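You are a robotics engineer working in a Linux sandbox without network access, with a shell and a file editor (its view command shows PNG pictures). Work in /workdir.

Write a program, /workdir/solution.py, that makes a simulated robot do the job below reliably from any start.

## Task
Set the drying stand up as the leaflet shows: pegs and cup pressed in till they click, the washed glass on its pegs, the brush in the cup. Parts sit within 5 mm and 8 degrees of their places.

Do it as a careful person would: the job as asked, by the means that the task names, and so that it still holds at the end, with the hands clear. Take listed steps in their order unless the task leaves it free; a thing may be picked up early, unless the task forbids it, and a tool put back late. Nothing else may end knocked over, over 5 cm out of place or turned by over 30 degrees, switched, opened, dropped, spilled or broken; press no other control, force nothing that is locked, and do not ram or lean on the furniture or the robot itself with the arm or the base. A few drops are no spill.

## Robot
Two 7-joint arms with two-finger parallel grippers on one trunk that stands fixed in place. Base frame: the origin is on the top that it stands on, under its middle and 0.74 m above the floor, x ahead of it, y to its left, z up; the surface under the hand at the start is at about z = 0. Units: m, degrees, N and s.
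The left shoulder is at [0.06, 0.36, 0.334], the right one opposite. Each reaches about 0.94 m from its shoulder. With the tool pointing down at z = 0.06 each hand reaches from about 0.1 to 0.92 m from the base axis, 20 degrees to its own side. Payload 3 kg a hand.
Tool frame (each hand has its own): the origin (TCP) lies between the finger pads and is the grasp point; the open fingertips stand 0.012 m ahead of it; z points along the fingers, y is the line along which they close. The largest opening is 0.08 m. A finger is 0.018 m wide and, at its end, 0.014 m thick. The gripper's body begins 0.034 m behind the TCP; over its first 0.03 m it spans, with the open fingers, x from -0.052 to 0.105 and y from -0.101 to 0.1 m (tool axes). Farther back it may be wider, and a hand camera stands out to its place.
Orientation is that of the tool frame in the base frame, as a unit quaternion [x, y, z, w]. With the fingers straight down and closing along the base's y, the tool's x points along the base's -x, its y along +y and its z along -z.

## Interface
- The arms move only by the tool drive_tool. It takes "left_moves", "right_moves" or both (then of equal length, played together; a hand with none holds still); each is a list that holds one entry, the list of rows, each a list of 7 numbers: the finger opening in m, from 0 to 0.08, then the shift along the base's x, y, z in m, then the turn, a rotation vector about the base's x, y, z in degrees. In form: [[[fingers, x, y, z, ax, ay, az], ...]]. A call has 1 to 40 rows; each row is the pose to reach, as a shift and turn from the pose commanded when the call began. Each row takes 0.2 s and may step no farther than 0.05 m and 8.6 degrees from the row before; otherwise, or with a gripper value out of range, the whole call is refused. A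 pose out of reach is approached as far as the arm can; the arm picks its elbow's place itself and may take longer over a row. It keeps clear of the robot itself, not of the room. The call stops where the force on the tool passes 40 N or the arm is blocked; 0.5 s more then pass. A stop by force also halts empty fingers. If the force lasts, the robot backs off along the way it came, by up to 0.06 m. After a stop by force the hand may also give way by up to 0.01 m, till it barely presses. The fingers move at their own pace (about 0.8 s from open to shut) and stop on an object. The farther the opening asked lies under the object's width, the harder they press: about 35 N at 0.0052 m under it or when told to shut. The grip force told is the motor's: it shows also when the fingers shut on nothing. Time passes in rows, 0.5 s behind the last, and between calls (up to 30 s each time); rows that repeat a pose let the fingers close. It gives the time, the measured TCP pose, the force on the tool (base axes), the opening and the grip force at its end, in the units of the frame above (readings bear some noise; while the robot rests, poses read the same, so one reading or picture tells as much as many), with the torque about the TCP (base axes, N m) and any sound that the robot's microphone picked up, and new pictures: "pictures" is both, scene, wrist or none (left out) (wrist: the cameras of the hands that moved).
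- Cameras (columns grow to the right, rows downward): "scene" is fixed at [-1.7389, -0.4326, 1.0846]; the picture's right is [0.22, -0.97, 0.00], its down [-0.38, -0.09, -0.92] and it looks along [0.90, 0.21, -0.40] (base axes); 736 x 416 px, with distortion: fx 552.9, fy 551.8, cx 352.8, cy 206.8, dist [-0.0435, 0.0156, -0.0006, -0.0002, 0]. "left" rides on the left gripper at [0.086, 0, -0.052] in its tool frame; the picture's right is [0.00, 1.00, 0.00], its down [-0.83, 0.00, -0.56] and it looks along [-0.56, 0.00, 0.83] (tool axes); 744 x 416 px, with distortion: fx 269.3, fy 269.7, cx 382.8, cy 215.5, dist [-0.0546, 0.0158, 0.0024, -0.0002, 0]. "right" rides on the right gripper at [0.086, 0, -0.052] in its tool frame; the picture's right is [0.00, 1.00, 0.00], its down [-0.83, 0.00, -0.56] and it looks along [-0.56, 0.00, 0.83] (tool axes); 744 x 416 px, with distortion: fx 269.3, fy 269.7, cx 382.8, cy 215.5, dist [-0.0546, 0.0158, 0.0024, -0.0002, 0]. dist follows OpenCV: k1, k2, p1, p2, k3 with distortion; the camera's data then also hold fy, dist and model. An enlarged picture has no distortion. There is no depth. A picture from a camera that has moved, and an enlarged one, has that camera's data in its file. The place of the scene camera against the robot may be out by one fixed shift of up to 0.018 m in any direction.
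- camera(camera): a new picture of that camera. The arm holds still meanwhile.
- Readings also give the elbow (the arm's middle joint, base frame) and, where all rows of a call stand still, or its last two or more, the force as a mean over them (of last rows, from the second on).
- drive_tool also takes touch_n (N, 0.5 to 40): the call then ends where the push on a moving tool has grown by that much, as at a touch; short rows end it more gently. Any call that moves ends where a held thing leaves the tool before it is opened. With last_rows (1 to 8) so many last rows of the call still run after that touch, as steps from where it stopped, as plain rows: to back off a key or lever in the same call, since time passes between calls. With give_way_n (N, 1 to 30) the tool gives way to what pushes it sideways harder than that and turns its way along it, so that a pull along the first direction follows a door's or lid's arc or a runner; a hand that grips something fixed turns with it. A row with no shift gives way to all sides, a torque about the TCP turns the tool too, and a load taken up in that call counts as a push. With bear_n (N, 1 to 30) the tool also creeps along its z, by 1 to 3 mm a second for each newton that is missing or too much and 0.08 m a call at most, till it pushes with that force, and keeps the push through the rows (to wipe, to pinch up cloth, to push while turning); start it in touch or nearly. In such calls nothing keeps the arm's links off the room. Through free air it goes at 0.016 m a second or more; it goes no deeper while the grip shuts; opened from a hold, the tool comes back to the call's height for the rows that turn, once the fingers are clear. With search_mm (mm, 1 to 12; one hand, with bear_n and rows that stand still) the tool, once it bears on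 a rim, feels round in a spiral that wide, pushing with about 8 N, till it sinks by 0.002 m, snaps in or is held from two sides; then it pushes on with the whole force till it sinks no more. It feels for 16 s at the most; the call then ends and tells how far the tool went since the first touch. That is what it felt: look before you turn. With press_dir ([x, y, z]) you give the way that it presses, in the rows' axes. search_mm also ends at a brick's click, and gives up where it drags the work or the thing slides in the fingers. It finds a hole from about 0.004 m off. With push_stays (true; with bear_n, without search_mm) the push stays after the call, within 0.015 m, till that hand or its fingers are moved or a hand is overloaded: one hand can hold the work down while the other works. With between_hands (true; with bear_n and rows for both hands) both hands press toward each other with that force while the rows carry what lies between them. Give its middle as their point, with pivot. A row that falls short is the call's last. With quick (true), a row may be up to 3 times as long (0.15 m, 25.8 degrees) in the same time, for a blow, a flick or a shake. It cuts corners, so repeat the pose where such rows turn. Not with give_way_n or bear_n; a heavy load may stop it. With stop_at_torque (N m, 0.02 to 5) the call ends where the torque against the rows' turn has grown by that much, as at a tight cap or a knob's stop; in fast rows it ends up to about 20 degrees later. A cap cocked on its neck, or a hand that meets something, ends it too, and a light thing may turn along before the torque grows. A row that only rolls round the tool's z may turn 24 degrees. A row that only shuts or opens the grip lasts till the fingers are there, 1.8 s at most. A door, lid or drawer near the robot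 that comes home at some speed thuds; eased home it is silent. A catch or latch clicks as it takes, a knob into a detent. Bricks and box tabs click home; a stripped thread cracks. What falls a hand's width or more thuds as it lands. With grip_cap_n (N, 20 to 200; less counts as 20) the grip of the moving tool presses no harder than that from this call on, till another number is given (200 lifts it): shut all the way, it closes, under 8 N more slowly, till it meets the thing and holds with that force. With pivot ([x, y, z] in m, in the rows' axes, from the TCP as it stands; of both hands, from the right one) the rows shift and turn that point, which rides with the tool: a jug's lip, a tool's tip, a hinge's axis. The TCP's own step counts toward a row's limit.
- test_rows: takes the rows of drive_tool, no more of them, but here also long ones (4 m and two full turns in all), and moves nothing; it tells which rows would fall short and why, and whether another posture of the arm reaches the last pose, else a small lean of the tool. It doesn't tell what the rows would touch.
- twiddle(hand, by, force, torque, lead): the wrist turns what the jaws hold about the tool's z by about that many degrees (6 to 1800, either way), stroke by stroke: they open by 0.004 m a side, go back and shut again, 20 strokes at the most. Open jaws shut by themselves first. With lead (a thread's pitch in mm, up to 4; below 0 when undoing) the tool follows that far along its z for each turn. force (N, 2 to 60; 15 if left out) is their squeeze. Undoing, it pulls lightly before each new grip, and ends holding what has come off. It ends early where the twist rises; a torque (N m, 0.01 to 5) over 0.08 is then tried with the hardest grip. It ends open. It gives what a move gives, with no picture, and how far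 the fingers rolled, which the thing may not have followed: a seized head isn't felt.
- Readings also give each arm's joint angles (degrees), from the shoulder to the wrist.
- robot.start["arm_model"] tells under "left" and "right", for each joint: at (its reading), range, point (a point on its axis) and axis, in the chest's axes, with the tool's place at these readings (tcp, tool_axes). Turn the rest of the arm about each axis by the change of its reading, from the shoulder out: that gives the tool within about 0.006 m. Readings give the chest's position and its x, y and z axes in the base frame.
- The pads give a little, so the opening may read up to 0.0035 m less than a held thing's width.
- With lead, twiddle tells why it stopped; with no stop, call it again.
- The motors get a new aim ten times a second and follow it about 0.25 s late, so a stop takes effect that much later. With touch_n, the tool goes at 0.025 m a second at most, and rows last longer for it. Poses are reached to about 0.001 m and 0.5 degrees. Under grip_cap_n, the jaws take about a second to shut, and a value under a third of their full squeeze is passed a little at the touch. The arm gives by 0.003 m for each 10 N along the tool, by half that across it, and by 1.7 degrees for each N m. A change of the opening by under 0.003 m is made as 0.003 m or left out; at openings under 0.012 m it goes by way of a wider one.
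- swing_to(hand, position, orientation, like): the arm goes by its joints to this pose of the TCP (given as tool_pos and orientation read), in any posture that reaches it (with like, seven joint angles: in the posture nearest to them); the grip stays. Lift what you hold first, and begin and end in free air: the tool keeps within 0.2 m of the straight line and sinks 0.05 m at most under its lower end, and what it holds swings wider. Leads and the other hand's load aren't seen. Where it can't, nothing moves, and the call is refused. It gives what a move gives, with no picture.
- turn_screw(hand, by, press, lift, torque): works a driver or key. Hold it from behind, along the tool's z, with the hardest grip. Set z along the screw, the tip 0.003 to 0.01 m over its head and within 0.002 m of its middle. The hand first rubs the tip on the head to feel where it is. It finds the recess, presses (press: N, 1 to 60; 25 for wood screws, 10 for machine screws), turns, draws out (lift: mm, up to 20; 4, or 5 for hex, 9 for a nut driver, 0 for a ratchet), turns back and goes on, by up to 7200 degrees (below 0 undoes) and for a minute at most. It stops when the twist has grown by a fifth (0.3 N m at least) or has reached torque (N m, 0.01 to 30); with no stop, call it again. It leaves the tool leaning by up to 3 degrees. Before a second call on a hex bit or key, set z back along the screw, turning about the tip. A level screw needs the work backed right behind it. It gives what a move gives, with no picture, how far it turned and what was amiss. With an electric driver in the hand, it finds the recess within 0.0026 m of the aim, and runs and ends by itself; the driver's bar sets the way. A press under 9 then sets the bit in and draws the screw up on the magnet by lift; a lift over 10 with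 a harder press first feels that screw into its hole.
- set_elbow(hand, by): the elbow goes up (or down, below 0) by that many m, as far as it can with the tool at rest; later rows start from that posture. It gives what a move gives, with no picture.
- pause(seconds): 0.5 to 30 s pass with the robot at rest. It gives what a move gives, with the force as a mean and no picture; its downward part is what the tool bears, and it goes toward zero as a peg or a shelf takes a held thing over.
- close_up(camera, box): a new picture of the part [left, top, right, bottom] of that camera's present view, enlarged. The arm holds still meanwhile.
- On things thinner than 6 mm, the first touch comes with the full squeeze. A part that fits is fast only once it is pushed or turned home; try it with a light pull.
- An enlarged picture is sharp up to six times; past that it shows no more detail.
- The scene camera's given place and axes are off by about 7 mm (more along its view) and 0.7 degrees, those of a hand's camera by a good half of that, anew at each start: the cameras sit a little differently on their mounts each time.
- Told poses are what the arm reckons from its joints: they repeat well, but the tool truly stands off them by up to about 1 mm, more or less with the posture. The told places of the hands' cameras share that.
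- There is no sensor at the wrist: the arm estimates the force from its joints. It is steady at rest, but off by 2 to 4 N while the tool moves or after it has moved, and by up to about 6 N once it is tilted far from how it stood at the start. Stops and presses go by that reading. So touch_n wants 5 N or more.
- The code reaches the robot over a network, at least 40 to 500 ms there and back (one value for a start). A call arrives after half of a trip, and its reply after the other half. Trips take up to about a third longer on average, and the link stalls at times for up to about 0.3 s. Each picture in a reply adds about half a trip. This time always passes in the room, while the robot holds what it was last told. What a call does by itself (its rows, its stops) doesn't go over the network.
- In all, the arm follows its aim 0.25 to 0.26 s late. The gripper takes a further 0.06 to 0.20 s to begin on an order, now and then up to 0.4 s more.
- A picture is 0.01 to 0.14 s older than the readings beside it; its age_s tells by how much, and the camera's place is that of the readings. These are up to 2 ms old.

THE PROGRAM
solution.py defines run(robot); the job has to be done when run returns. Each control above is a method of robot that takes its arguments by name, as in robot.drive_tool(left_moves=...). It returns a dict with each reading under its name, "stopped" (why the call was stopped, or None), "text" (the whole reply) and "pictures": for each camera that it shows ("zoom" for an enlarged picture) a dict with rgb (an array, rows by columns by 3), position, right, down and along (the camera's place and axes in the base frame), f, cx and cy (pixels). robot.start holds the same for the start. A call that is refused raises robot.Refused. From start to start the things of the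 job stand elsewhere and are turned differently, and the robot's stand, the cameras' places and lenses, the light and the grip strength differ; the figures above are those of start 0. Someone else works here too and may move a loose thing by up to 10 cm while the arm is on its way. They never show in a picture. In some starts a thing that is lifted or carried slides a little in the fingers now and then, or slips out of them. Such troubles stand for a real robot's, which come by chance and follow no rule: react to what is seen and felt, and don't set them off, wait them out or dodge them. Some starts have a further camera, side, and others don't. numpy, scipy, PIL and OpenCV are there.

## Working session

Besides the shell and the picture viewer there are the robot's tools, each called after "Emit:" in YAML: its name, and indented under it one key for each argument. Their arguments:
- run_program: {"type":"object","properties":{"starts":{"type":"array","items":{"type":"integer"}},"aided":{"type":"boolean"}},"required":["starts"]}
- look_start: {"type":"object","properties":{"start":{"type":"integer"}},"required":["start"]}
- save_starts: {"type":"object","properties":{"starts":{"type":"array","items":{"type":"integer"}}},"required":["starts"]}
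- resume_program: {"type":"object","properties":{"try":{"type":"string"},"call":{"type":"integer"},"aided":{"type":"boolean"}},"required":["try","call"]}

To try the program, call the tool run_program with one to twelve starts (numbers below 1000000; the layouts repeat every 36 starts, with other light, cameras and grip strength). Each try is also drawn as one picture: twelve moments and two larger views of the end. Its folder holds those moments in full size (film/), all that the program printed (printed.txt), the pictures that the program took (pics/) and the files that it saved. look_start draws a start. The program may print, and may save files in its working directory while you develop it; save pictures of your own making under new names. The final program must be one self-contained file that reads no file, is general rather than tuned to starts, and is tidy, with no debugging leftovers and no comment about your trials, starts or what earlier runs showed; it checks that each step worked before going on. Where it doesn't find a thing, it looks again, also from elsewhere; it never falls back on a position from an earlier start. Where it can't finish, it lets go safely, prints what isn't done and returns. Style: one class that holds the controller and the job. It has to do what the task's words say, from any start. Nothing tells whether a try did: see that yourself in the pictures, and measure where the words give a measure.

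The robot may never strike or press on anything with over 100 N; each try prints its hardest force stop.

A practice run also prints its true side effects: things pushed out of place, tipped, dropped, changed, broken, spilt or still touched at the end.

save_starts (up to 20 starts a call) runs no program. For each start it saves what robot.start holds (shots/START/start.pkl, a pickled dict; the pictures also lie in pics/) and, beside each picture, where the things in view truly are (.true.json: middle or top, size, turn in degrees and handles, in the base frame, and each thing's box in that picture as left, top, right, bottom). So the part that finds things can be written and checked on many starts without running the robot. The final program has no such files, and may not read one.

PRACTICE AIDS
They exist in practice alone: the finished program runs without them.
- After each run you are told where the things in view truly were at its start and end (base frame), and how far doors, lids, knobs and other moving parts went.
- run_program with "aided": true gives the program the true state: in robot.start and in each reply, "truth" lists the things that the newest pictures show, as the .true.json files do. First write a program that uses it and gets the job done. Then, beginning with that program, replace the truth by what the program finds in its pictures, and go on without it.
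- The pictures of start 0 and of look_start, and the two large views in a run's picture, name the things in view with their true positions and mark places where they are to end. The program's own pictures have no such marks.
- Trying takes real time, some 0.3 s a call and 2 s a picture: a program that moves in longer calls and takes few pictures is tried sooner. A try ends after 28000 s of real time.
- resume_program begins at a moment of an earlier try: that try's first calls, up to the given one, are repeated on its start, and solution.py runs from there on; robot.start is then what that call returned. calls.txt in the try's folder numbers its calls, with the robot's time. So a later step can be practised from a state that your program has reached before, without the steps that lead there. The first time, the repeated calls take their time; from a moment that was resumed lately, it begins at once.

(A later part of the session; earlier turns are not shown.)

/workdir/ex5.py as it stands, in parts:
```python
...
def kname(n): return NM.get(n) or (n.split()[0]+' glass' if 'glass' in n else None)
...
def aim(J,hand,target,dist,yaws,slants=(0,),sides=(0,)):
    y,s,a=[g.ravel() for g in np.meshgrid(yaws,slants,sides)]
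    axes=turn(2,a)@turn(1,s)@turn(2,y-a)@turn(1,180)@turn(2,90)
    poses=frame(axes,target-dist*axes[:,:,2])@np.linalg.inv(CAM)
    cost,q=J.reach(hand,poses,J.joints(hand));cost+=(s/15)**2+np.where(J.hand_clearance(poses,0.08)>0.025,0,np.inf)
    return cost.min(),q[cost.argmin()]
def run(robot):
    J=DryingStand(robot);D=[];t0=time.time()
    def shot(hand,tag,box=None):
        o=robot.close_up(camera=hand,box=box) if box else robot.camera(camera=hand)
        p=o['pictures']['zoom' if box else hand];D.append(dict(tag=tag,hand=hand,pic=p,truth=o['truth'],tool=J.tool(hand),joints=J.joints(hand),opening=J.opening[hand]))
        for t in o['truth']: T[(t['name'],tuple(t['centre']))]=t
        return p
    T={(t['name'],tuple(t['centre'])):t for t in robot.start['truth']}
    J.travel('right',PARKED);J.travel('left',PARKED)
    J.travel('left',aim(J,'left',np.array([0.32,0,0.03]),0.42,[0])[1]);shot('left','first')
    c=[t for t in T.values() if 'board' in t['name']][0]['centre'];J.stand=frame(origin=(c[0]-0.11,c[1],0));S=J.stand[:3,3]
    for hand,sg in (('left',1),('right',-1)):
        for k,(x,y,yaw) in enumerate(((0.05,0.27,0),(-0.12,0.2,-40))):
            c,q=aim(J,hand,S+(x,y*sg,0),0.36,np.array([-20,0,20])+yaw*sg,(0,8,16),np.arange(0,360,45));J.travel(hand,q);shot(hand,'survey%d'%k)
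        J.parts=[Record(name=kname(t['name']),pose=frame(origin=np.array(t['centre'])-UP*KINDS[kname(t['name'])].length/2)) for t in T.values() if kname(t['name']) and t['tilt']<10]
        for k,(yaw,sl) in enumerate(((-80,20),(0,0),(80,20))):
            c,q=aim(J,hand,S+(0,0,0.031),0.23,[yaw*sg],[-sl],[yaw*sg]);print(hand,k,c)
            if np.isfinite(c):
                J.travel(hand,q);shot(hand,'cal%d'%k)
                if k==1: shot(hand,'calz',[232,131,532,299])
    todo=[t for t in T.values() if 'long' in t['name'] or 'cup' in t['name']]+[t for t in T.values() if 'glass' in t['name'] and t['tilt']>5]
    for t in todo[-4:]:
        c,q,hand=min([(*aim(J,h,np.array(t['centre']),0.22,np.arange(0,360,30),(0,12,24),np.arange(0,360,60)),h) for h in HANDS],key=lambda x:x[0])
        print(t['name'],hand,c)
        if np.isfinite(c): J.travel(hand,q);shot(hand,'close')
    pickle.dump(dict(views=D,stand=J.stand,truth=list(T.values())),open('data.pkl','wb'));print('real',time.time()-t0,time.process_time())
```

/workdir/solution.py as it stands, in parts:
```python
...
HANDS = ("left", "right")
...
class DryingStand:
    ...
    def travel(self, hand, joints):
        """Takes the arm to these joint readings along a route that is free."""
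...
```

View /workdir/v.png

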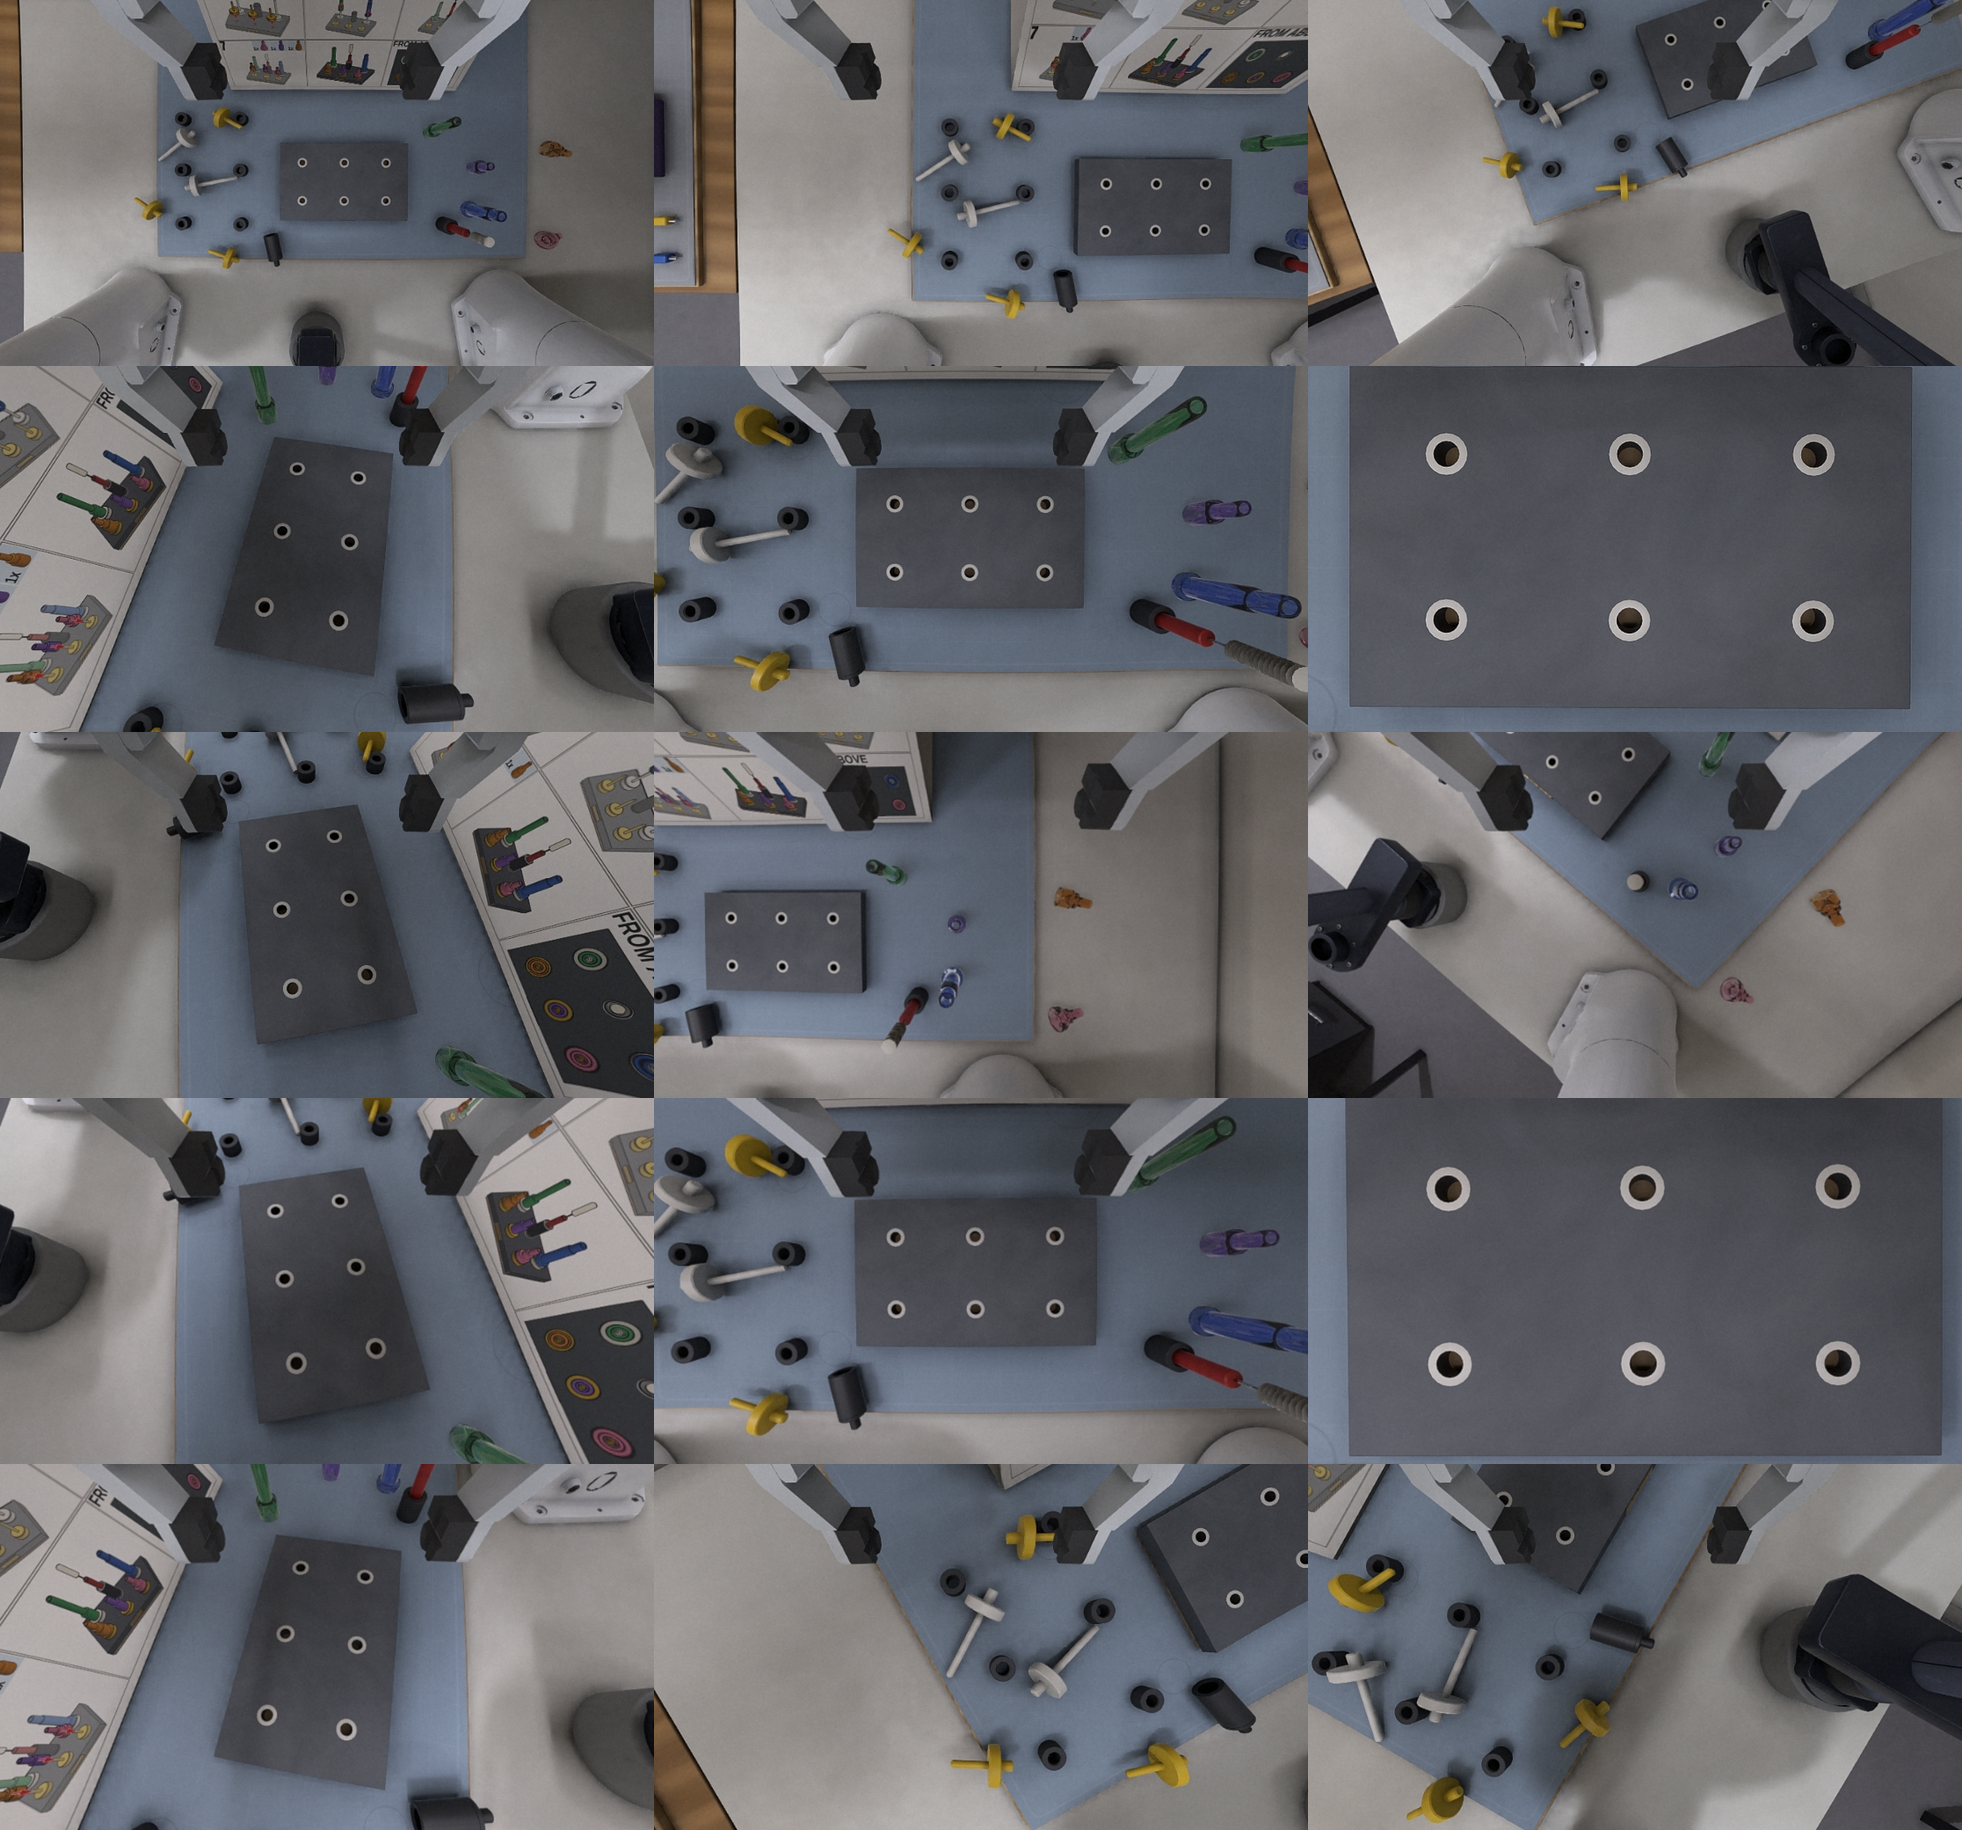

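```bash
cd /workdir; python3 - <<'E'
s=open('ex5.py').read()
s=s.replace(";print(hand,k,c)","").replace("        print(t['name'],hand,c)\n","")
s=s.replace("""    pickle.dump(""","""    rng=np.random.default_rng(int(robot.start['left_tool_pos'][0]*1e4))
    L=[t for t in T.values() if kname(t['name']) and 'peg' not in t['name']]+[t for t in todo if 'long' in t['name']][:1]+[t for t in T.values() if 'short' in t['name']][:1]
    for t in L:
        X=np.array(t['centre']);up=t['tilt']<10
        c,q,hand=min([(*aim(J,h,X,0.2 if t['size'][2]>0.07 else 0.17,np.arange(0,360,15),(50,55) if up else (25,35),np.arange(0,360,15)),h) for h in HANDS],key=lambda x:x[0])
        if np.isfinite(c):
            J.travel(hand,q);r=max(36,t['size'][2]*0.6/0.2*269);shot(hand,'zoom '+kname(t['name']),[int(383-r*1.79),int(215-r),int(383+r*1.79),int(215+r)])
    pickle.dump(""")
open('ex5.py','w').write(s)
E
cat src/[a-h]_*.py ex5.py > solution.py
```

```text
(no output)
```

Emit:
run_program:
  starts: [3,6,7,10,11,12,22,26,27,30,34,35]
  aided: true

```text
start 3: the program ran to its end; ended at 109 s after 61 calls; force stops 0; side effects: none; picture: runs/009_start3/film.png
truly, at the start (base frame, m): green glass downstem middle [0.283, -0.343, 0.057], turned 80.0 degrees; blue glass mouth tube middle [0.18, -0.249, 0.054], turned 31.0 degrees; orange glass bowl middle [0.439, -0.325, 0.035], turned 97.0 degrees; purple glass reducer middle [0.358, -0.387, 0.036], turned -9.0 degrees; pink glass bowl middle [0.434, -0.387, 0.034], turned 15.0 degrees; red stem brush middle [0.225, -0.238, 0.075], turned -90.0 degrees; long white peg middle [0.424, 0.33, 0.017], turned 51.0 degrees; long white peg middle [0.323, 0.316, 0.017], turned 44.0 degrees; short yellow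 peg middle [0.434, -0.013, 0.03], turned 153.0 degrees; short yellow peg middle [0.287, 0.164, 0.03], turned -117.0 degrees; short yellow peg middle [0.43, 0.063, 0.03], turned -176.0 degrees; black brush cup middle [0.129, 0.214, 0.013], turned -20.0 degrees; drying stand leaflet middle [0.572, -0.048, 0.144], turned -90.0 degrees; blue work board middle [0.415, -0.048, 0.021], turned -90.0 degrees; slate drying base middle [0.305, -0.048, 0.021], turned -90.0 degrees
truly, at the end (base frame, m): green glass downstem middle [0.283, -0.343, 0.057], turned 80.0 degrees; blue glass mouth tube middle [0.18, -0.249, 0.054], turned 31.0 degrees; orange glass bowl middle [0.439, -0.325, 0.035], turned 97.0 degrees; purple glass reducer middle [0.358, -0.387, 0.036], turned -9.0 degrees; pink glass bowl middle [0.434, -0.387, 0.034], turned 15.0 degrees; red stem brush middle [0.225, -0.238, 0.075], turned -90.0 degrees; long white peg middle [0.424, 0.33, 0.017], turned 51.0 degrees; long white peg middle [0.323, 0.316, 0.017], turned 44.0 degrees; short yellow peg middle [0.434, -0.013, 0.03], turned 153.0 degrees; short yellow peg middle [0.287, 0.164, 0.03], turned -117.0 degrees; short yellow peg middle [0.43, 0.063, 0.03], turned -176.0 degrees; black brush cup middle [0.129, 0.214, 0.013], turned -20.0 degrees; blue work board middle [0.415, -0.048, 0.021], turned -90.0 degrees; drying stand leaflet middle [0.572, -0.048, 0.144], turned -90.0 degrees; slate drying base middle [0.305, -0.048, 0.021], turned -90.0 degrees
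real 257.88224363327026 34.113797512

start 6: the program ran to its end; ended at 135 s after 62 calls; force stops 0; side effects: none; picture: runs/009_start6/film.png
truly, at the start (base frame, m): green glass downstem middle [0.389, -0.402, 0.057], turned 93.0 degrees; orange glass bowl middle [0.352, -0.292, 0.035], turned -43.0 degrees; purple glass reducer middle [0.261, -0.249, 0.036], turned -116.0 degrees; pink glass bowl middle [0.444, -0.459, 0.013], turned 36.0 degrees; red stem brush middle [0.225, -0.238, 0.075], turned -90.0 degrees; long white peg middle [0.467, 0.405, 0.013], turned 36.0 degrees; long white peg middle [0.291, 0.141, 0.024], turned 14.0 degrees; short yellow peg middle [0.2, 0.064, 0.03], turned -177.0 degrees; short yellow peg middle [0.133, -0.097, 0.019], turned -142.0 degrees; short yellow peg middle [0.138, 0.146, 0.019], turned 54.0 degrees; black brush cup middle [0.244, 0.331, 0.017], turned 24.0 degrees; drying stand leaflet middle [0.572, -0.048, 0.144], turned -90.0 degrees; blue work board middle [0.415, -0.048, 0.021], turned -90.0 degrees; slate drying base middle [0.305, -0.048, 0.021], turned -90.0 degrees
truly, at the end (base frame, m): green glass downstem middle [0.389, -0.402, 0.057], turned 93.0 degrees; orange glass bowl middle [0.352, -0.292, 0.035], turned -43.0 degrees; purple glass reducer middle [0.261, -0.249, 0.036], turned -116.0 degrees; pink glass bowl middle [0.444, -0.459, 0.013], turned 36.0 degrees; red stem brush middle [0.225, -0.238, 0.075], turned -90.0 degrees; long white peg middle [0.467, 0.405, 0.013], turned 36.0 degrees; long white peg middle [0.291, 0.141, 0.024], turned 14.0 degrees; short yellow peg middle [0.2, 0.064, 0.03], turned -177.0 degrees; short yellow peg middle [0.133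, -0.097, 0.019], turned -142.0 degrees; short yellow peg middle [0.138, 0.146, 0.019], turned 54.0 degrees; black brush cup middle [0.244, 0.331, 0.017], turned 24.0 degrees; slate drying base middle [0.305, -0.048, 0.021], turned -90.0 degrees; blue work board middle [0.415, -0.048, 0.021], turned -90.0 degrees; drying stand leaflet middle [0.572, -0.048, 0.144], turned -90.0 degrees
real 274.97372913360596 33.140061836

start 7: the program crashed; ended at 80 s after 47 calls; force stops 0; side effects: none; picture: runs/009_start7/film.png
truly, at the start (base frame, m): green glass downstem middle [0.283, -0.452, 0.057], turned 8.0 degrees; blue glass mouth tube middle [0.562, -0.349, 0.054], turned -13.0 degrees; orange glass bowl middle [0.425, -0.363, 0.035], turned 65.0 degrees; purple glass reducer middle [0.222, -0.284, 0.036], turned 153.0 degrees; pink glass bowl middle [0.519, -0.471, 0.028], turned -158.0 degrees; red stem brush middle [0.275, -0.288, 0.075], turned -90.0 degrees; long white peg middle [0.23, 0.277, 0.016], turned -65.0 degrees; long white peg middle [0.223, 0.157, 0.017], turned 110.0 degrees; short yellow peg middle [0.41, 0.2, 0.03], turned -105.0 degrees; short yellow peg middle [0.363, 0.13, 0.03], turned 38.0 degrees; short yellow peg middle [0.473, 0.008, 0.03], turned -18.0 degrees; black brush cup middle [0.448, 0.13, 0.024], turned 117.0 degrees; drying stand leaflet middle [0.622, -0.098, 0.144], turned -90.0 degrees; blue work board middle [0.465, -0.098, 0.021], turned -90.0 degrees; slate drying base middle [0.355, -0.098, 0.021], turned -90.0 degrees
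truly, at the end (base frame, m): green glass downstem middle [0.283, -0.452, 0.057], turned 8.0 degrees; blue glass mouth tube middle [0.562, -0.349, 0.054], turned -13.0 degrees; orange glass bowl middle [0.425, -0.363, 0.035], turned 65.0 degrees; purple glass reducer middle [0.222, -0.284, 0.036], turned 153.0 degrees; pink glass bowl middle [0.519, -0.471, 0.028], turned -158.0 degrees; red stem brush middle [0.275, -0.288, 0.075], turned -90.0 degrees; long white peg middle [0.23, 0.277, 0.016], turned -65.0 degrees; long white peg middle [0.223, 0.157, 0.017], turned 110.0 degrees; short yellow peg middle [0.41, 0.2, 0.03], turned -105.0 degrees; short yellow peg middle [0.363, 0.13, 0.03], turned 38.0 degrees; short yellow peg middle [0.473, 0.008, 0.03], turned -18.0 degrees; black brush cup middle [0.448, 0.13, 0.024], turned 117.0 degrees; blue work board middle [0.465, -0.098, 0.021], turned -90.0 degrees; slate drying base middle [0.355, -0.098, 0.021], turned -90.0 degrees; drying stand leaflet middle [0.622, -0.098, 0.144], turned -90.0 degrees
Traceback (most recent call last):
  File "solution.py", line 550, in run
    J.travel(hand,q);r=max(36,t['size'][2]*0.6/0.2*269);shot(hand,'zoom '+kname(t['name']),[int(383-r*1.79),int(215-r),int(383+r*1.79),int(215+r)])
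    ~~~~~~~~^^^^^^^^
  File "solution.py", line 307, in travel
    raise RuntimeError(f"the {hand} arm has no free route")
RuntimeError: the right arm has no free route

start 10: the program ran to its end; ended at 125 s after 59 calls; force stops 0; side effects: none; picture: runs/009_start10/film.png
truly, at the start (base frame, m): green glass downstem middle [0.485, -0.256, 0.057], turned 17.0 degrees; blue glass mouth tube middle [0.54, -0.432, 0.054], turned -142.0 degrees; orange glass bowl middle [0.26, -0.453, 0.035], turned 145.0 degrees; purple glass reducer middle [0.308, -0.449, 0.036], turned -98.0 degrees; pink glass bowl middle [0.321, -0.309, 0.034], turned -93.0 degrees; red stem brush middle [0.275, -0.288, 0.075], turned -90.0 degrees; long white peg middle [0.218, 0.285, 0.019], turned -173.0 degrees; long white peg middle [0.133, 0.101, 0.013], turned -166.0 degrees; short yellow peg middle [0.473, -0.043, 0.03], turned 49.0 degrees; short yellow peg middle [0.164, -0.086, 0.014], turned 134.0 degrees; short yellow peg middle [0.315, 0.283, 0.019], turned 17.0 degrees; black brush cup middle [0.403, 0.29, 0.013], turned -55.0 degrees; drying stand leaflet middle [0.622, -0.098, 0.144], turned -90.0 degrees; blue work board middle [0.465, -0.098, 0.021], turned -90.0 degrees; slate drying base middle [0.355, -0.098, 0.021], turned -90.0 degrees
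truly, at the end (base frame, m): green glass downstem middle [0.485, -0.256, 0.057], turned 17.0 degrees; blue glass mouth tube middle [0.54, -0.432, 0.054], turned -142.0 degrees; orange glass bowl middle [0.26, -0.453, 0.035], turned 145.0 degrees; purple glass reducer middle [0.308, -0.449, 0.036], turned -98.0 degrees; pink glass bowl middle [0.321, -0.309, 0.034], turned -93.0 degrees; red stem brush middle [0.275, -0.288, 0.075], turned -90.0 degrees; long white peg middle [0.218, 0.285, 0.019], turned -173.0 degrees; long white peg middle [0.133, 0.101, 0.013], turned -166.0 degrees; short yellow peg middle [0.473, -0.043, 0.03], turned 49.0 degrees; short yellow peg middle [0.164, -0.086, 0.014], turned 134.0 degrees; short yellow peg middle [0.315, 0.283, 0.019], turned 17.0 degrees; black brush cup middle [0.403, 0.29, 0.013], turned -55.0 degrees; blue work board middle [0.465, -0.098, 0.021], turned -90.0 degrees; drying stand leaflet middle [0.622, -0.098, 0.144], turned -90.0 degrees; slate drying base middle [0.355, -0.098, 0.021], turned -90.0 degrees
real 259.50092005729675 33.399526893

start 11: the program did not end by itself; ended at 65 s after 41 calls; force stops 0; side effects: none; picture: runs/009_start11/film.png
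truly, at the start (base frame, m): green glass downstem middle [0.528, -0.343, 0.057], turned -122.0 degrees; blue glass mouth tube middle [0.212, -0.251, 0.054], turned -139.0 degrees; orange glass bowl middle [0.486, -0.262, 0.035], turned 137.0 degrees; purple glass reducer middle [0.474, -0.441, 0.012], turned 16.0 degrees; pink glass bowl middle [0.313, -0.389, 0.034], turned 144.0 degrees; red stem brush middle [0.275, -0.238, 0.075], turned -90.0 degrees; long white peg middle [0.434, 0.176, 0.024], turned 98.0 degrees; long white peg middle [0.471, 0.351, 0.013], turned -128.0 degrees; short yellow peg middle [0.223, 0.386, 0.014], turned 16.0 degrees; short yellow peg middle [0.283, 0.21, 0.03], turned 94.0 degrees; short yellow peg middle [0.448, 0.238, 0.03], turned 120.0 degrees; black brush cup middle [0.231, 0.066, 0.024], turned -5.0 degrees; drying stand leaflet middle [0.622, -0.048, 0.144], turned -90.0 degrees; blue work board middle [0.465, -0.048, 0.021], turned -90.0 degrees; slate drying base middle [0.355, -0.048, 0.021], turned -90.0 degrees
truly, at the end (base frame, m): green glass downstem middle [0.528, -0.343, 0.057], turned -122.0 degrees; blue glass mouth tube middle [0.212, -0.251, 0.054], turned -139.0 degrees; orange glass bowl middle [0.486, -0.262, 0.035], turned 137.0 degrees; pink glass bowl middle [0.313, -0.389, 0.034], turned 144.0 degrees; red stem brush middle [0.275, -0.238, 0.075], turned -90.0 degrees; long white peg middle [0.434, 0.176, 0.024], turned 98.0 degrees; long white peg middle [0.471, 0.351, 0.013], turned -128.0 degrees; short yellow peg middle [0.223, 0.386, 0.014], turned 16.0 degrees; short yellow peg middle [0.283, 0.21, 0.03], turned 94.0 degrees; short yellow peg middle [0.448, 0.238, 0.03], turned 120.0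 degrees; black brush cup middle [0.231, 0.066, 0.024], turned -5.0 degrees; slate drying base middle [0.355, -0.048, 0.021], turned -90.0 degrees; blue work board middle [0.465, -0.048, 0.021], turned -90.0 degrees; drying stand leaflet middle [0.622, -0.048, 0.144], turned -90.0 degrees

start 12: the program did not end by itself; ended at 87 s after 51 calls; force stops 0; side effects: none; picture: runs/009_start12/film.png
truly, at the start (base frame, m): green glass downstem middle [0.53, -0.188, 0.057], turned 80.0 degrees; blue glass mouth tube middle [0.373, -0.223, 0.054], turned -17.0 degrees; orange glass bowl middle [0.553, -0.286, 0.035], turned 137.0 degrees; purple glass reducer middle [0.389, -0.341, 0.012], turned 178.0 degrees; pink glass bowl middle [0.365, -0.123, 0.034], turned -55.0 degrees; red stem brush middle [0.275, -0.138, 0.075], turned -90.0 degrees; long white peg middle [0.362, 0.451, 0.013], turned 123.0 degrees; long white peg middle [0.265, 0.426, 0.017], turned -36.0 degrees; short yellow peg middle [0.49, 0.317, 0.03], turned 172.0 degrees; short yellow peg middle [0.477, 0.081, 0.03], turned -146.0 degrees; short yellow peg middle [0.266, 0.293, 0.03], turned 143.0 degrees; black brush cup middle [0.221, 0.04, 0.024], turned 17.0 degrees; drying stand leaflet middle [0.622, 0.052, 0.144], turned -90.0 degrees; blue work board middle [0.465, 0.052, 0.021], turned -90.0 degrees
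truly, at the end (base frame, m): green glass downstem middle [0.53, -0.188, 0.057], turned 80.0 degrees; blue glass mouth tube middle [0.373, -0.223, 0.054], turned -17.0 degrees; orange glass bowl middle [0.553, -0.286, 0.035], turned 137.0 degrees; purple glass reducer middle [0.389, -0.341, 0.012], turned 178.0 degrees; pink glass bowl middle [0.365, -0.123, 0.034], turned -55.0 degrees; red stem brush middle [0.275, -0.138, 0.075], turned -90.0 degrees; long white peg middle [0.362, 0.451, 0.013], turned 123.0 degrees; long white peg middle [0.265, 0.426, 0.017], turned -36.0 degrees; short yellow peg middle [0.49, 0.317, 0.03], turned 172.0 degrees; short yellow peg middle [0.477, 0.081, 0.03], turned -146.0 degrees; short yellow peg middle [0.266, 0.293, 0.03], turned 143.0 degrees; black brush cup middle [0.221, 0.04, 0.024], turned 17.0 degrees; slate drying base middle [0.355, 0.052, 0.021], turned -90.0 degrees; blue work board middle [0.465, 0.052, 0.021], turned -90.0 degrees; drying stand leaflet middle [0.622, 0.052, 0.144], turned -90.0 degrees

start 22: the program did not end by itself; ended at 72 s after 48 calls; force stops 0; side effects: none; picture: runs/009_start22/film.png
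truly, at the start (base frame, m): green glass downstem middle [0.348, -0.249, 0.057], turned -73.0 degrees; blue glass mouth tube middle [0.381, -0.374, 0.054], turned -156.0 degrees; orange glass bowl middle [0.277, -0.508, 0.014], turned -174.0 degrees; purple glass reducer middle [0.449, -0.338, 0.036], turned 131.0 degrees; pink glass bowl middle [0.525, -0.452, 0.034], turned 93.0 degrees; red stem brush middle [0.275, -0.288, 0.075], turned -90.0 degrees; long white peg middle [0.182, 0.244, 0.013], turned -176.0 degrees; long white peg middle [0.479, -0.133, 0.024], turned -5.0 degrees; short yellow peg middle [0.327, 0.194, 0.03], turned -15.0 degrees; short yellow peg middle [0.231, 0.127, 0.03], turned 146.0 degrees; short yellow peg middle [0.398, 0.229, 0.03], turned 105.0 degrees; black brush cup middle [0.439, 0.164, 0.024], turned -34.0 degrees; drying stand leaflet middle [0.622, -0.098, 0.144], turned -90.0 degrees; blue work board middle [0.465, -0.098, 0.021], turned -90.0 degrees; slate drying base middle [0.355, -0.098, 0.021], turned -90.0 degrees
truly, at the end (base frame, m): green glass downstem middle [0.348, -0.249, 0.057], turned -73.0 degrees; blue glass mouth tube middle [0.381, -0.374, 0.054], turned -156.0 degrees; orange glass bowl middle [0.277, -0.508, 0.014], turned -174.0 degrees; purple glass reducer middle [0.449, -0.338, 0.036], turned 131.0 degrees; pink glass bowl middle [0.525, -0.452, 0.034], turned 93.0 degrees; red stem brush middle [0.275, -0.288, 0.075], turned -90.0 degrees; long white peg middle [0.182, 0.244, 0.013], turned -176.0 degrees; long white peg middle [0.479, -0.133, 0.024], turned -5.0 degrees; short yellow peg middle [0.327, 0.194, 0.03], turned -15.0 degrees; short yellow peg middle [0.231, 0.127, 0.03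], turned 146.0 degrees; short yellow peg middle [0.398, 0.229, 0.03], turned 105.0 degrees; black brush cup middle [0.439, 0.164, 0.024], turned -34.0 degrees; slate drying base middle [0.355, -0.098, 0.021], turned -90.0 degrees

start 26: the program crashed; ended at 77 s after 49 calls; force stops 0; side effects: none; picture: runs/009_start26/film.png
truly, at the start (base frame, m): green glass downstem middle [0.426, -0.276, 0.057], turned -83.0 degrees; blue glass mouth tube middle [0.42, -0.204, 0.054], turned -74.0 degrees; orange glass bowl middle [0.235, -0.185, 0.035], turned -89.0 degrees; purple glass reducer middle [0.243, -0.287, 0.036], turned -35.0 degrees; pink glass bowl middle [0.113, -0.215, 0.013], turned 94.0 degrees; red stem brush middle [0.225, -0.138, 0.075], turned -90.0 degrees; long white peg middle [0.411, 0.298, 0.024], turned 0.0 degrees; long white peg middle [0.221, 0.463, 0.013], turned 166.0 degrees; short yellow peg middle [0.429, 0.451, 0.014], turned 173.0 degrees; short yellow peg middle [0.143, 0.041, 0.024], turned 6.0 degrees; short yellow peg middle [0.306, 0.356, 0.03], turned 3.0 degrees; black brush cup middle [0.429, 0.154, 0.024], turned 146.0 degrees; drying stand leaflet middle [0.572, 0.052, 0.144], turned -90.0 degrees; blue work board middle [0.415, 0.052, 0.021], turned -90.0 degrees; slate drying base middle [0.305, 0.052, 0.021], turned -90.0 degrees
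truly, at the end (base frame, m): green glass downstem middle [0.426, -0.276, 0.057], turned -83.0 degrees; blue glass mouth tube middle [0.42, -0.204, 0.054], turned -74.0 degrees; orange glass bowl middle [0.235, -0.185, 0.035], turned -89.0 degrees; purple glass reducer middle [0.243, -0.287, 0.036], turned -35.0 degrees; pink glass bowl middle [0.113, -0.215, 0.013], turned 94.0 degrees; red stem brush middle [0.225, -0.138, 0.075], turned -90.0 degrees; long white peg middle [0.411, 0.298, 0.024], turned 0.0 degrees; long white peg middle [0.221, 0.463, 0.013], turned 166.0 degrees; short yellow peg middle [0.429, 0.451, 0.014], turned 173.0 degrees; short yellow peg middle [0.143, 0.041, 0.024], turned 6.0 degrees; short yellow peg middle [0.306, 0.356, 0.03], turned 3.0 degrees; black brush cup middle [0.429, 0.154, 0.024], turned 146.0 degrees; slate drying base middle [0.305, 0.052, 0.021], turned -90.0 degrees; blue work board middle [0.415, 0.052, 0.021], turned -90.0 degrees; drying stand leaflet middle [0.572, 0.052, 0.144], turned -90.0 degrees
Traceback (most recent call last):
  File "solution.py", line 550, in run
    J.travel(hand,q);r=max(36,t['size'][2]*0.6/0.2*269);shot(hand,'zoom '+kname(t['name']),[int(383-r*1.79),int(215-r),int(383+r*1.79),int(215+r)])
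    ~~~~~~~~^^^^^^^^
  File "solution.py", line 307, in travel
    raise RuntimeError(f"the {hand} arm has no free route")
RuntimeError: the left arm has no free route

start 27: the program ran to its end; ended at 107 s after 61 calls; force stops 0; side effects: none; picture: runs/009_start27/film.png
truly, at the start (base frame, m): green glass downstem middle [0.324, -0.264, 0.057], turned 47.0 degrees; blue glass mouth tube middle [0.356, -0.334, 0.054], turned -41.0 degrees; orange glass bowl middle [0.153, -0.165, 0.014], turned 99.0 degrees; purple glass reducer middle [0.484, -0.35, 0.036], turned -92.0 degrees; pink glass bowl middle [0.427, -0.268, 0.034], turned -145.0 degrees; red stem brush middle [0.275, -0.188, 0.075], turned -90.0 degrees; long white peg middle [0.286, 0.276, 0.024], turned 130.0 degrees; long white peg middle [0.46, 0.423, 0.013], turned 110.0 degrees; short yellow peg middle [0.355, 0.337, 0.035], turned 31.0 degrees; short yellow peg middle [0.224, 0.205, 0.03], turned 175.0 degrees; short yellow peg middle [0.115, -0.002, 0.014], turned 85.0 degrees; black brush cup middle [0.184, 0.272, 0.017], turned 86.0 degrees; drying stand leaflet middle [0.622, 0.002, 0.144], turned -90.0 degrees; blue work board middle [0.465, 0.002, 0.021], turned -90.0 degrees; slate drying base middle [0.355, 0.002, 0.021], turned -90.0 degrees
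truly, at the end (base frame, m): green glass downstem middle [0.324, -0.264, 0.057], turned 47.0 degrees; blue glass mouth tube middle [0.356, -0.334, 0.054], turned -41.0 degrees; orange glass bowl middle [0.153, -0.165, 0.014], turned 99.0 degrees; purple glass reducer middle [0.484, -0.35, 0.036], turned -92.0 degrees; pink glass bowl middle [0.427, -0.268, 0.034], turned -145.0 degrees; red stem brush middle [0.275, -0.188, 0.075], turned -90.0 degrees; long white peg middle [0.286, 0.276, 0.024], turned 130.0 degrees; long white peg middle [0.46, 0.423, 0.013], turned 110.0 degrees; short yellow peg middle [0.355, 0.337, 0.035], turned 31.0 degrees; short yellow peg middle [0.224, 0.205, 0.03], turned 175.0 degrees; short yellow peg middle [0.115, -0.002, 0.014], turned 85.0 degrees; black brush cup middle [0.184, 0.272, 0.017], turned 86.0 degrees; slate drying base middle [0.355, 0.002, 0.021], turned -90.0 degrees; blue work board middle [0.465, 0.002, 0.021], turned -90.0 degrees; drying stand leaflet middle [0.622, 0.002, 0.144], turned -90.0 degrees; wand dock middle [0.454, 0.785, 0.069], turned -90.0 degrees
real 253.70959997177124 34.853604045

start 30: the program ran to its end; ended at 128 s after 68 calls; force stops 0; side effects: none; picture: runs/009_start30/film.png
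truly, at the start (base frame, m): green glass downstem middle [0.424, -0.159, 0.057], turned -90.0 degrees; blue glass mouth tube middle [0.159, -0.235, 0.012], turned 71.0 degrees; orange glass bowl middle [0.42, -0.319, 0.035], turned 17.0 degrees; purple glass reducer middle [0.333, -0.194, 0.036], turned 123.0 degrees; pink glass bowl middle [0.532, -0.371, 0.028], turned -106.0 degrees; red stem brush middle [0.275, -0.188, 0.075], turned -90.0 degrees; long white peg middle [0.293, 0.173, 0.024], turned 163.0 degrees; long white peg middle [0.46, 0.149, 0.024], turned 36.0 degrees; short yellow peg middle [0.392, 0.233, 0.03], turned 80.0 degrees; short yellow peg middle [0.167, 0.272, 0.014], turned -82.0 degrees; short yellow peg middle [0.351, 0.349, 0.03], turned -93.0 degrees; black brush cup middle [0.305, 0.372, 0.019], turned -8.0 degrees; drying stand leaflet middle [0.622, 0.002, 0.144], turned -90.0 degrees; blue work board middle [0.465, 0.002, 0.021], turned -90.0 degrees; slate drying base middle [0.355, 0.002, 0.021], turned -90.0 degrees
truly, at the end (base frame, m): green glass downstem middle [0.424, -0.159, 0.057], turned -90.0 degrees; blue glass mouth tube middle [0.159, -0.235, 0.012], turned 71.0 degrees; orange glass bowl middle [0.42, -0.319, 0.035], turned 17.0 degrees; purple glass reducer middle [0.333, -0.194, 0.036], turned 123.0 degrees; pink glass bowl middle [0.532, -0.371, 0.028], turned -106.0 degrees; red stem brush middle [0.275, -0.188, 0.075], turned -90.0 degrees; long white peg middle [0.293, 0.173, 0.024], turned 163.0 degrees; long white peg middle [0.46, 0.149, 0.024], turned 36.0 degrees; short yellow peg middle [0.392, 0.233, 0.03], turned 80.0 degrees; short yellow peg middle [0.167, 0.272, 0.014], turned -82.0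 degrees; short yellow peg middle [0.351, 0.349, 0.03], turned -93.0 degrees; black brush cup middle [0.305, 0.372, 0.019], turned -8.0 degrees; blue work board middle [0.465, 0.002, 0.021], turned -90.0 degrees; slate drying base middle [0.355, 0.002, 0.021], turned -90.0 degrees; drying stand leaflet middle [0.622, 0.002, 0.144], turned -90.0 degrees
real 289.4550869464874 35.048674004

start 34: the program did not end by itself; ended at 120 s after 57 calls; force stops 0; side effects: none; picture: runs/009_start34/film.png
truly, at the start (base frame, m): green glass downstem middle [0.496, -0.26, 0.057], turned -99.0 degrees; blue glass mouth tube middle [0.357, -0.433, 0.054], turned 124.0 degrees; orange glass bowl middle [0.282, -0.52, 0.012], turned -161.0 degrees; purple glass reducer middle [0.415, -0.303, 0.036], turned -69.0 degrees; pink glass bowl middle [0.545, -0.411, 0.034], turned 29.0 degrees; red stem brush middle [0.275, -0.288, 0.075], turned -90.0 degrees; long white peg middle [0.245, 0.265, 0.017], turned 57.0 degrees; long white peg middle [0.472, -0.176, 0.024], turned 139.0 degrees; short yellow peg middle [0.179, -0.072, 0.019], turned -169.0 degrees; short yellow peg middle [0.341, 0.084, 0.03], turned 57.0 degrees; short yellow peg middle [0.469, 0.144, 0.03], turned 87.0 degrees; black brush cup middle [0.216, 0.08, 0.024], turned -124.0 degrees; drying stand leaflet middle [0.622, -0.098, 0.144], turned -90.0 degrees; blue work board middle [0.465, -0.098, 0.021], turned -90.0 degrees; slate drying base middle [0.355, -0.098, 0.021], turned -90.0 degrees
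truly, at the end (base frame, m): green glass downstem middle [0.496, -0.26, 0.057], turned -99.0 degrees; blue glass mouth tube middle [0.357, -0.433, 0.054], turned 124.0 degrees; orange glass bowl middle [0.282, -0.52, 0.012], turned -161.0 degrees; purple glass reducer middle [0.415, -0.303, 0.036], turned -69.0 degrees; pink glass bowl middle [0.545, -0.411, 0.034], turned 29.0 degrees; red stem brush middle [0.275, -0.288, 0.075], turned -90.0 degrees; long white peg middle [0.245, 0.265, 0.017], turned 57.0 degrees; long white peg middle [0.472, -0.176, 0.024], turned 139.0 degrees; short yellow peg middle [0.179, -0.072, 0.019], turned -169.0 degrees; short yellow peg middle [0.341, 0.084, 0.03], turned 57.0 degrees; short yellow peg middle [0.469, 0.144, 0.03], turned 87.0 degrees; black brush cup middle [0.216, 0.08, 0.024], turned -124.0 degrees; slate drying base middle [0.355, -0.098, 0.021], turned -90.0 degrees; blue work board middle [0.465, -0.098, 0.021], turned -90.0 degrees; drying stand leaflet middle [0.622, -0.098, 0.144], turned -90.0 degrees

start 35: the program ran to its end; ended at 124 s after 65 calls; force stops 0; side effects: none; picture: runs/009_start35/film.png
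truly, at the start (base frame, m): green glass downstem middle [0.401, -0.351, 0.057], turned -161.0 degrees; blue glass mouth tube middle [0.518, -0.428, 0.054], turned 79.0 degrees; orange glass bowl middle [0.442, -0.409, 0.035], turned 12.0 degrees; purple glass reducer middle [0.463, -0.312, 0.036], turned 36.0 degrees; pink glass bowl middle [0.319, -0.474, 0.027], turned -19.0 degrees; red stem brush middle [0.275, -0.288, 0.075], turned -90.0 degrees; long white peg middle [0.332, 0.287, 0.013], turned 72.0 degrees; long white peg middle [0.343, 0.146, 0.024], turned -31.0 degrees; short yellow peg middle [0.193, 0.228, 0.019], turned 141.0 degrees; short yellow peg middle [0.235, 0.146, 0.03], turned 139.0 degrees; short yellow peg middle [0.203, 0.012, 0.03], turned -111.0 degrees; black brush cup middle [0.438, 0.292, 0.013], turned 40.0 degrees; drying stand leaflet middle [0.622, -0.098, 0.144], turned -90.0 degrees; slate drying base middle [0.355, -0.098, 0.021], turned -90.0 degrees; blue work board middle [0.465, -0.098, 0.021], turned -90.0 degrees
truly, at the end (base frame, m): green glass downstem middle [0.401, -0.351, 0.057], turned -161.0 degrees; blue glass mouth tube middle [0.518, -0.428, 0.054], turned 79.0 degrees; orange glass bowl middle [0.442, -0.409, 0.035], turned 12.0 degrees; purple glass reducer middle [0.463, -0.312, 0.036], turned 36.0 degrees; pink glass bowl middle [0.319, -0.474, 0.027], turned -19.0 degrees; red stem brush middle [0.275, -0.288, 0.075], turned -90.0 degrees; long white peg middle [0.332, 0.287, 0.013], turned 72.0 degrees; long white peg middle [0.343, 0.146, 0.024], turned -31.0 degrees; short yellow peg middle [0.193, 0.228, 0.019], turned 141.0 degrees; short yellow peg middle [0.235, 0.146, 0.03], turned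 139.0 degrees; short yellow peg middle [0.203, 0.012, 0.03], turned -111.0 degrees; black brush cup middle [0.438, 0.292, 0.013], turned 40.0 degrees; slate drying base middle [0.355, -0.098, 0.021], turned -90.0 degrees; blue work board middle [0.465, -0.098, 0.021], turned -90.0 degrees
real 246.47641324996948 31.124942987
```

```bash
cd /workdir; ls runs/*/data.pkl; df -h . | tail -1
```

```text
runs/008_start17/data.pkl
runs/008_start24/data.pkl
runs/009_start10/data.pkl
runs/009_start27/data.pkl
runs/009_start3/data.pkl
runs/009_start30/data.pkl
runs/009_start35/data.pkl
runs/009_start6/data.pkl
/dev/vda        252G  2.0G   80G   3% /
```

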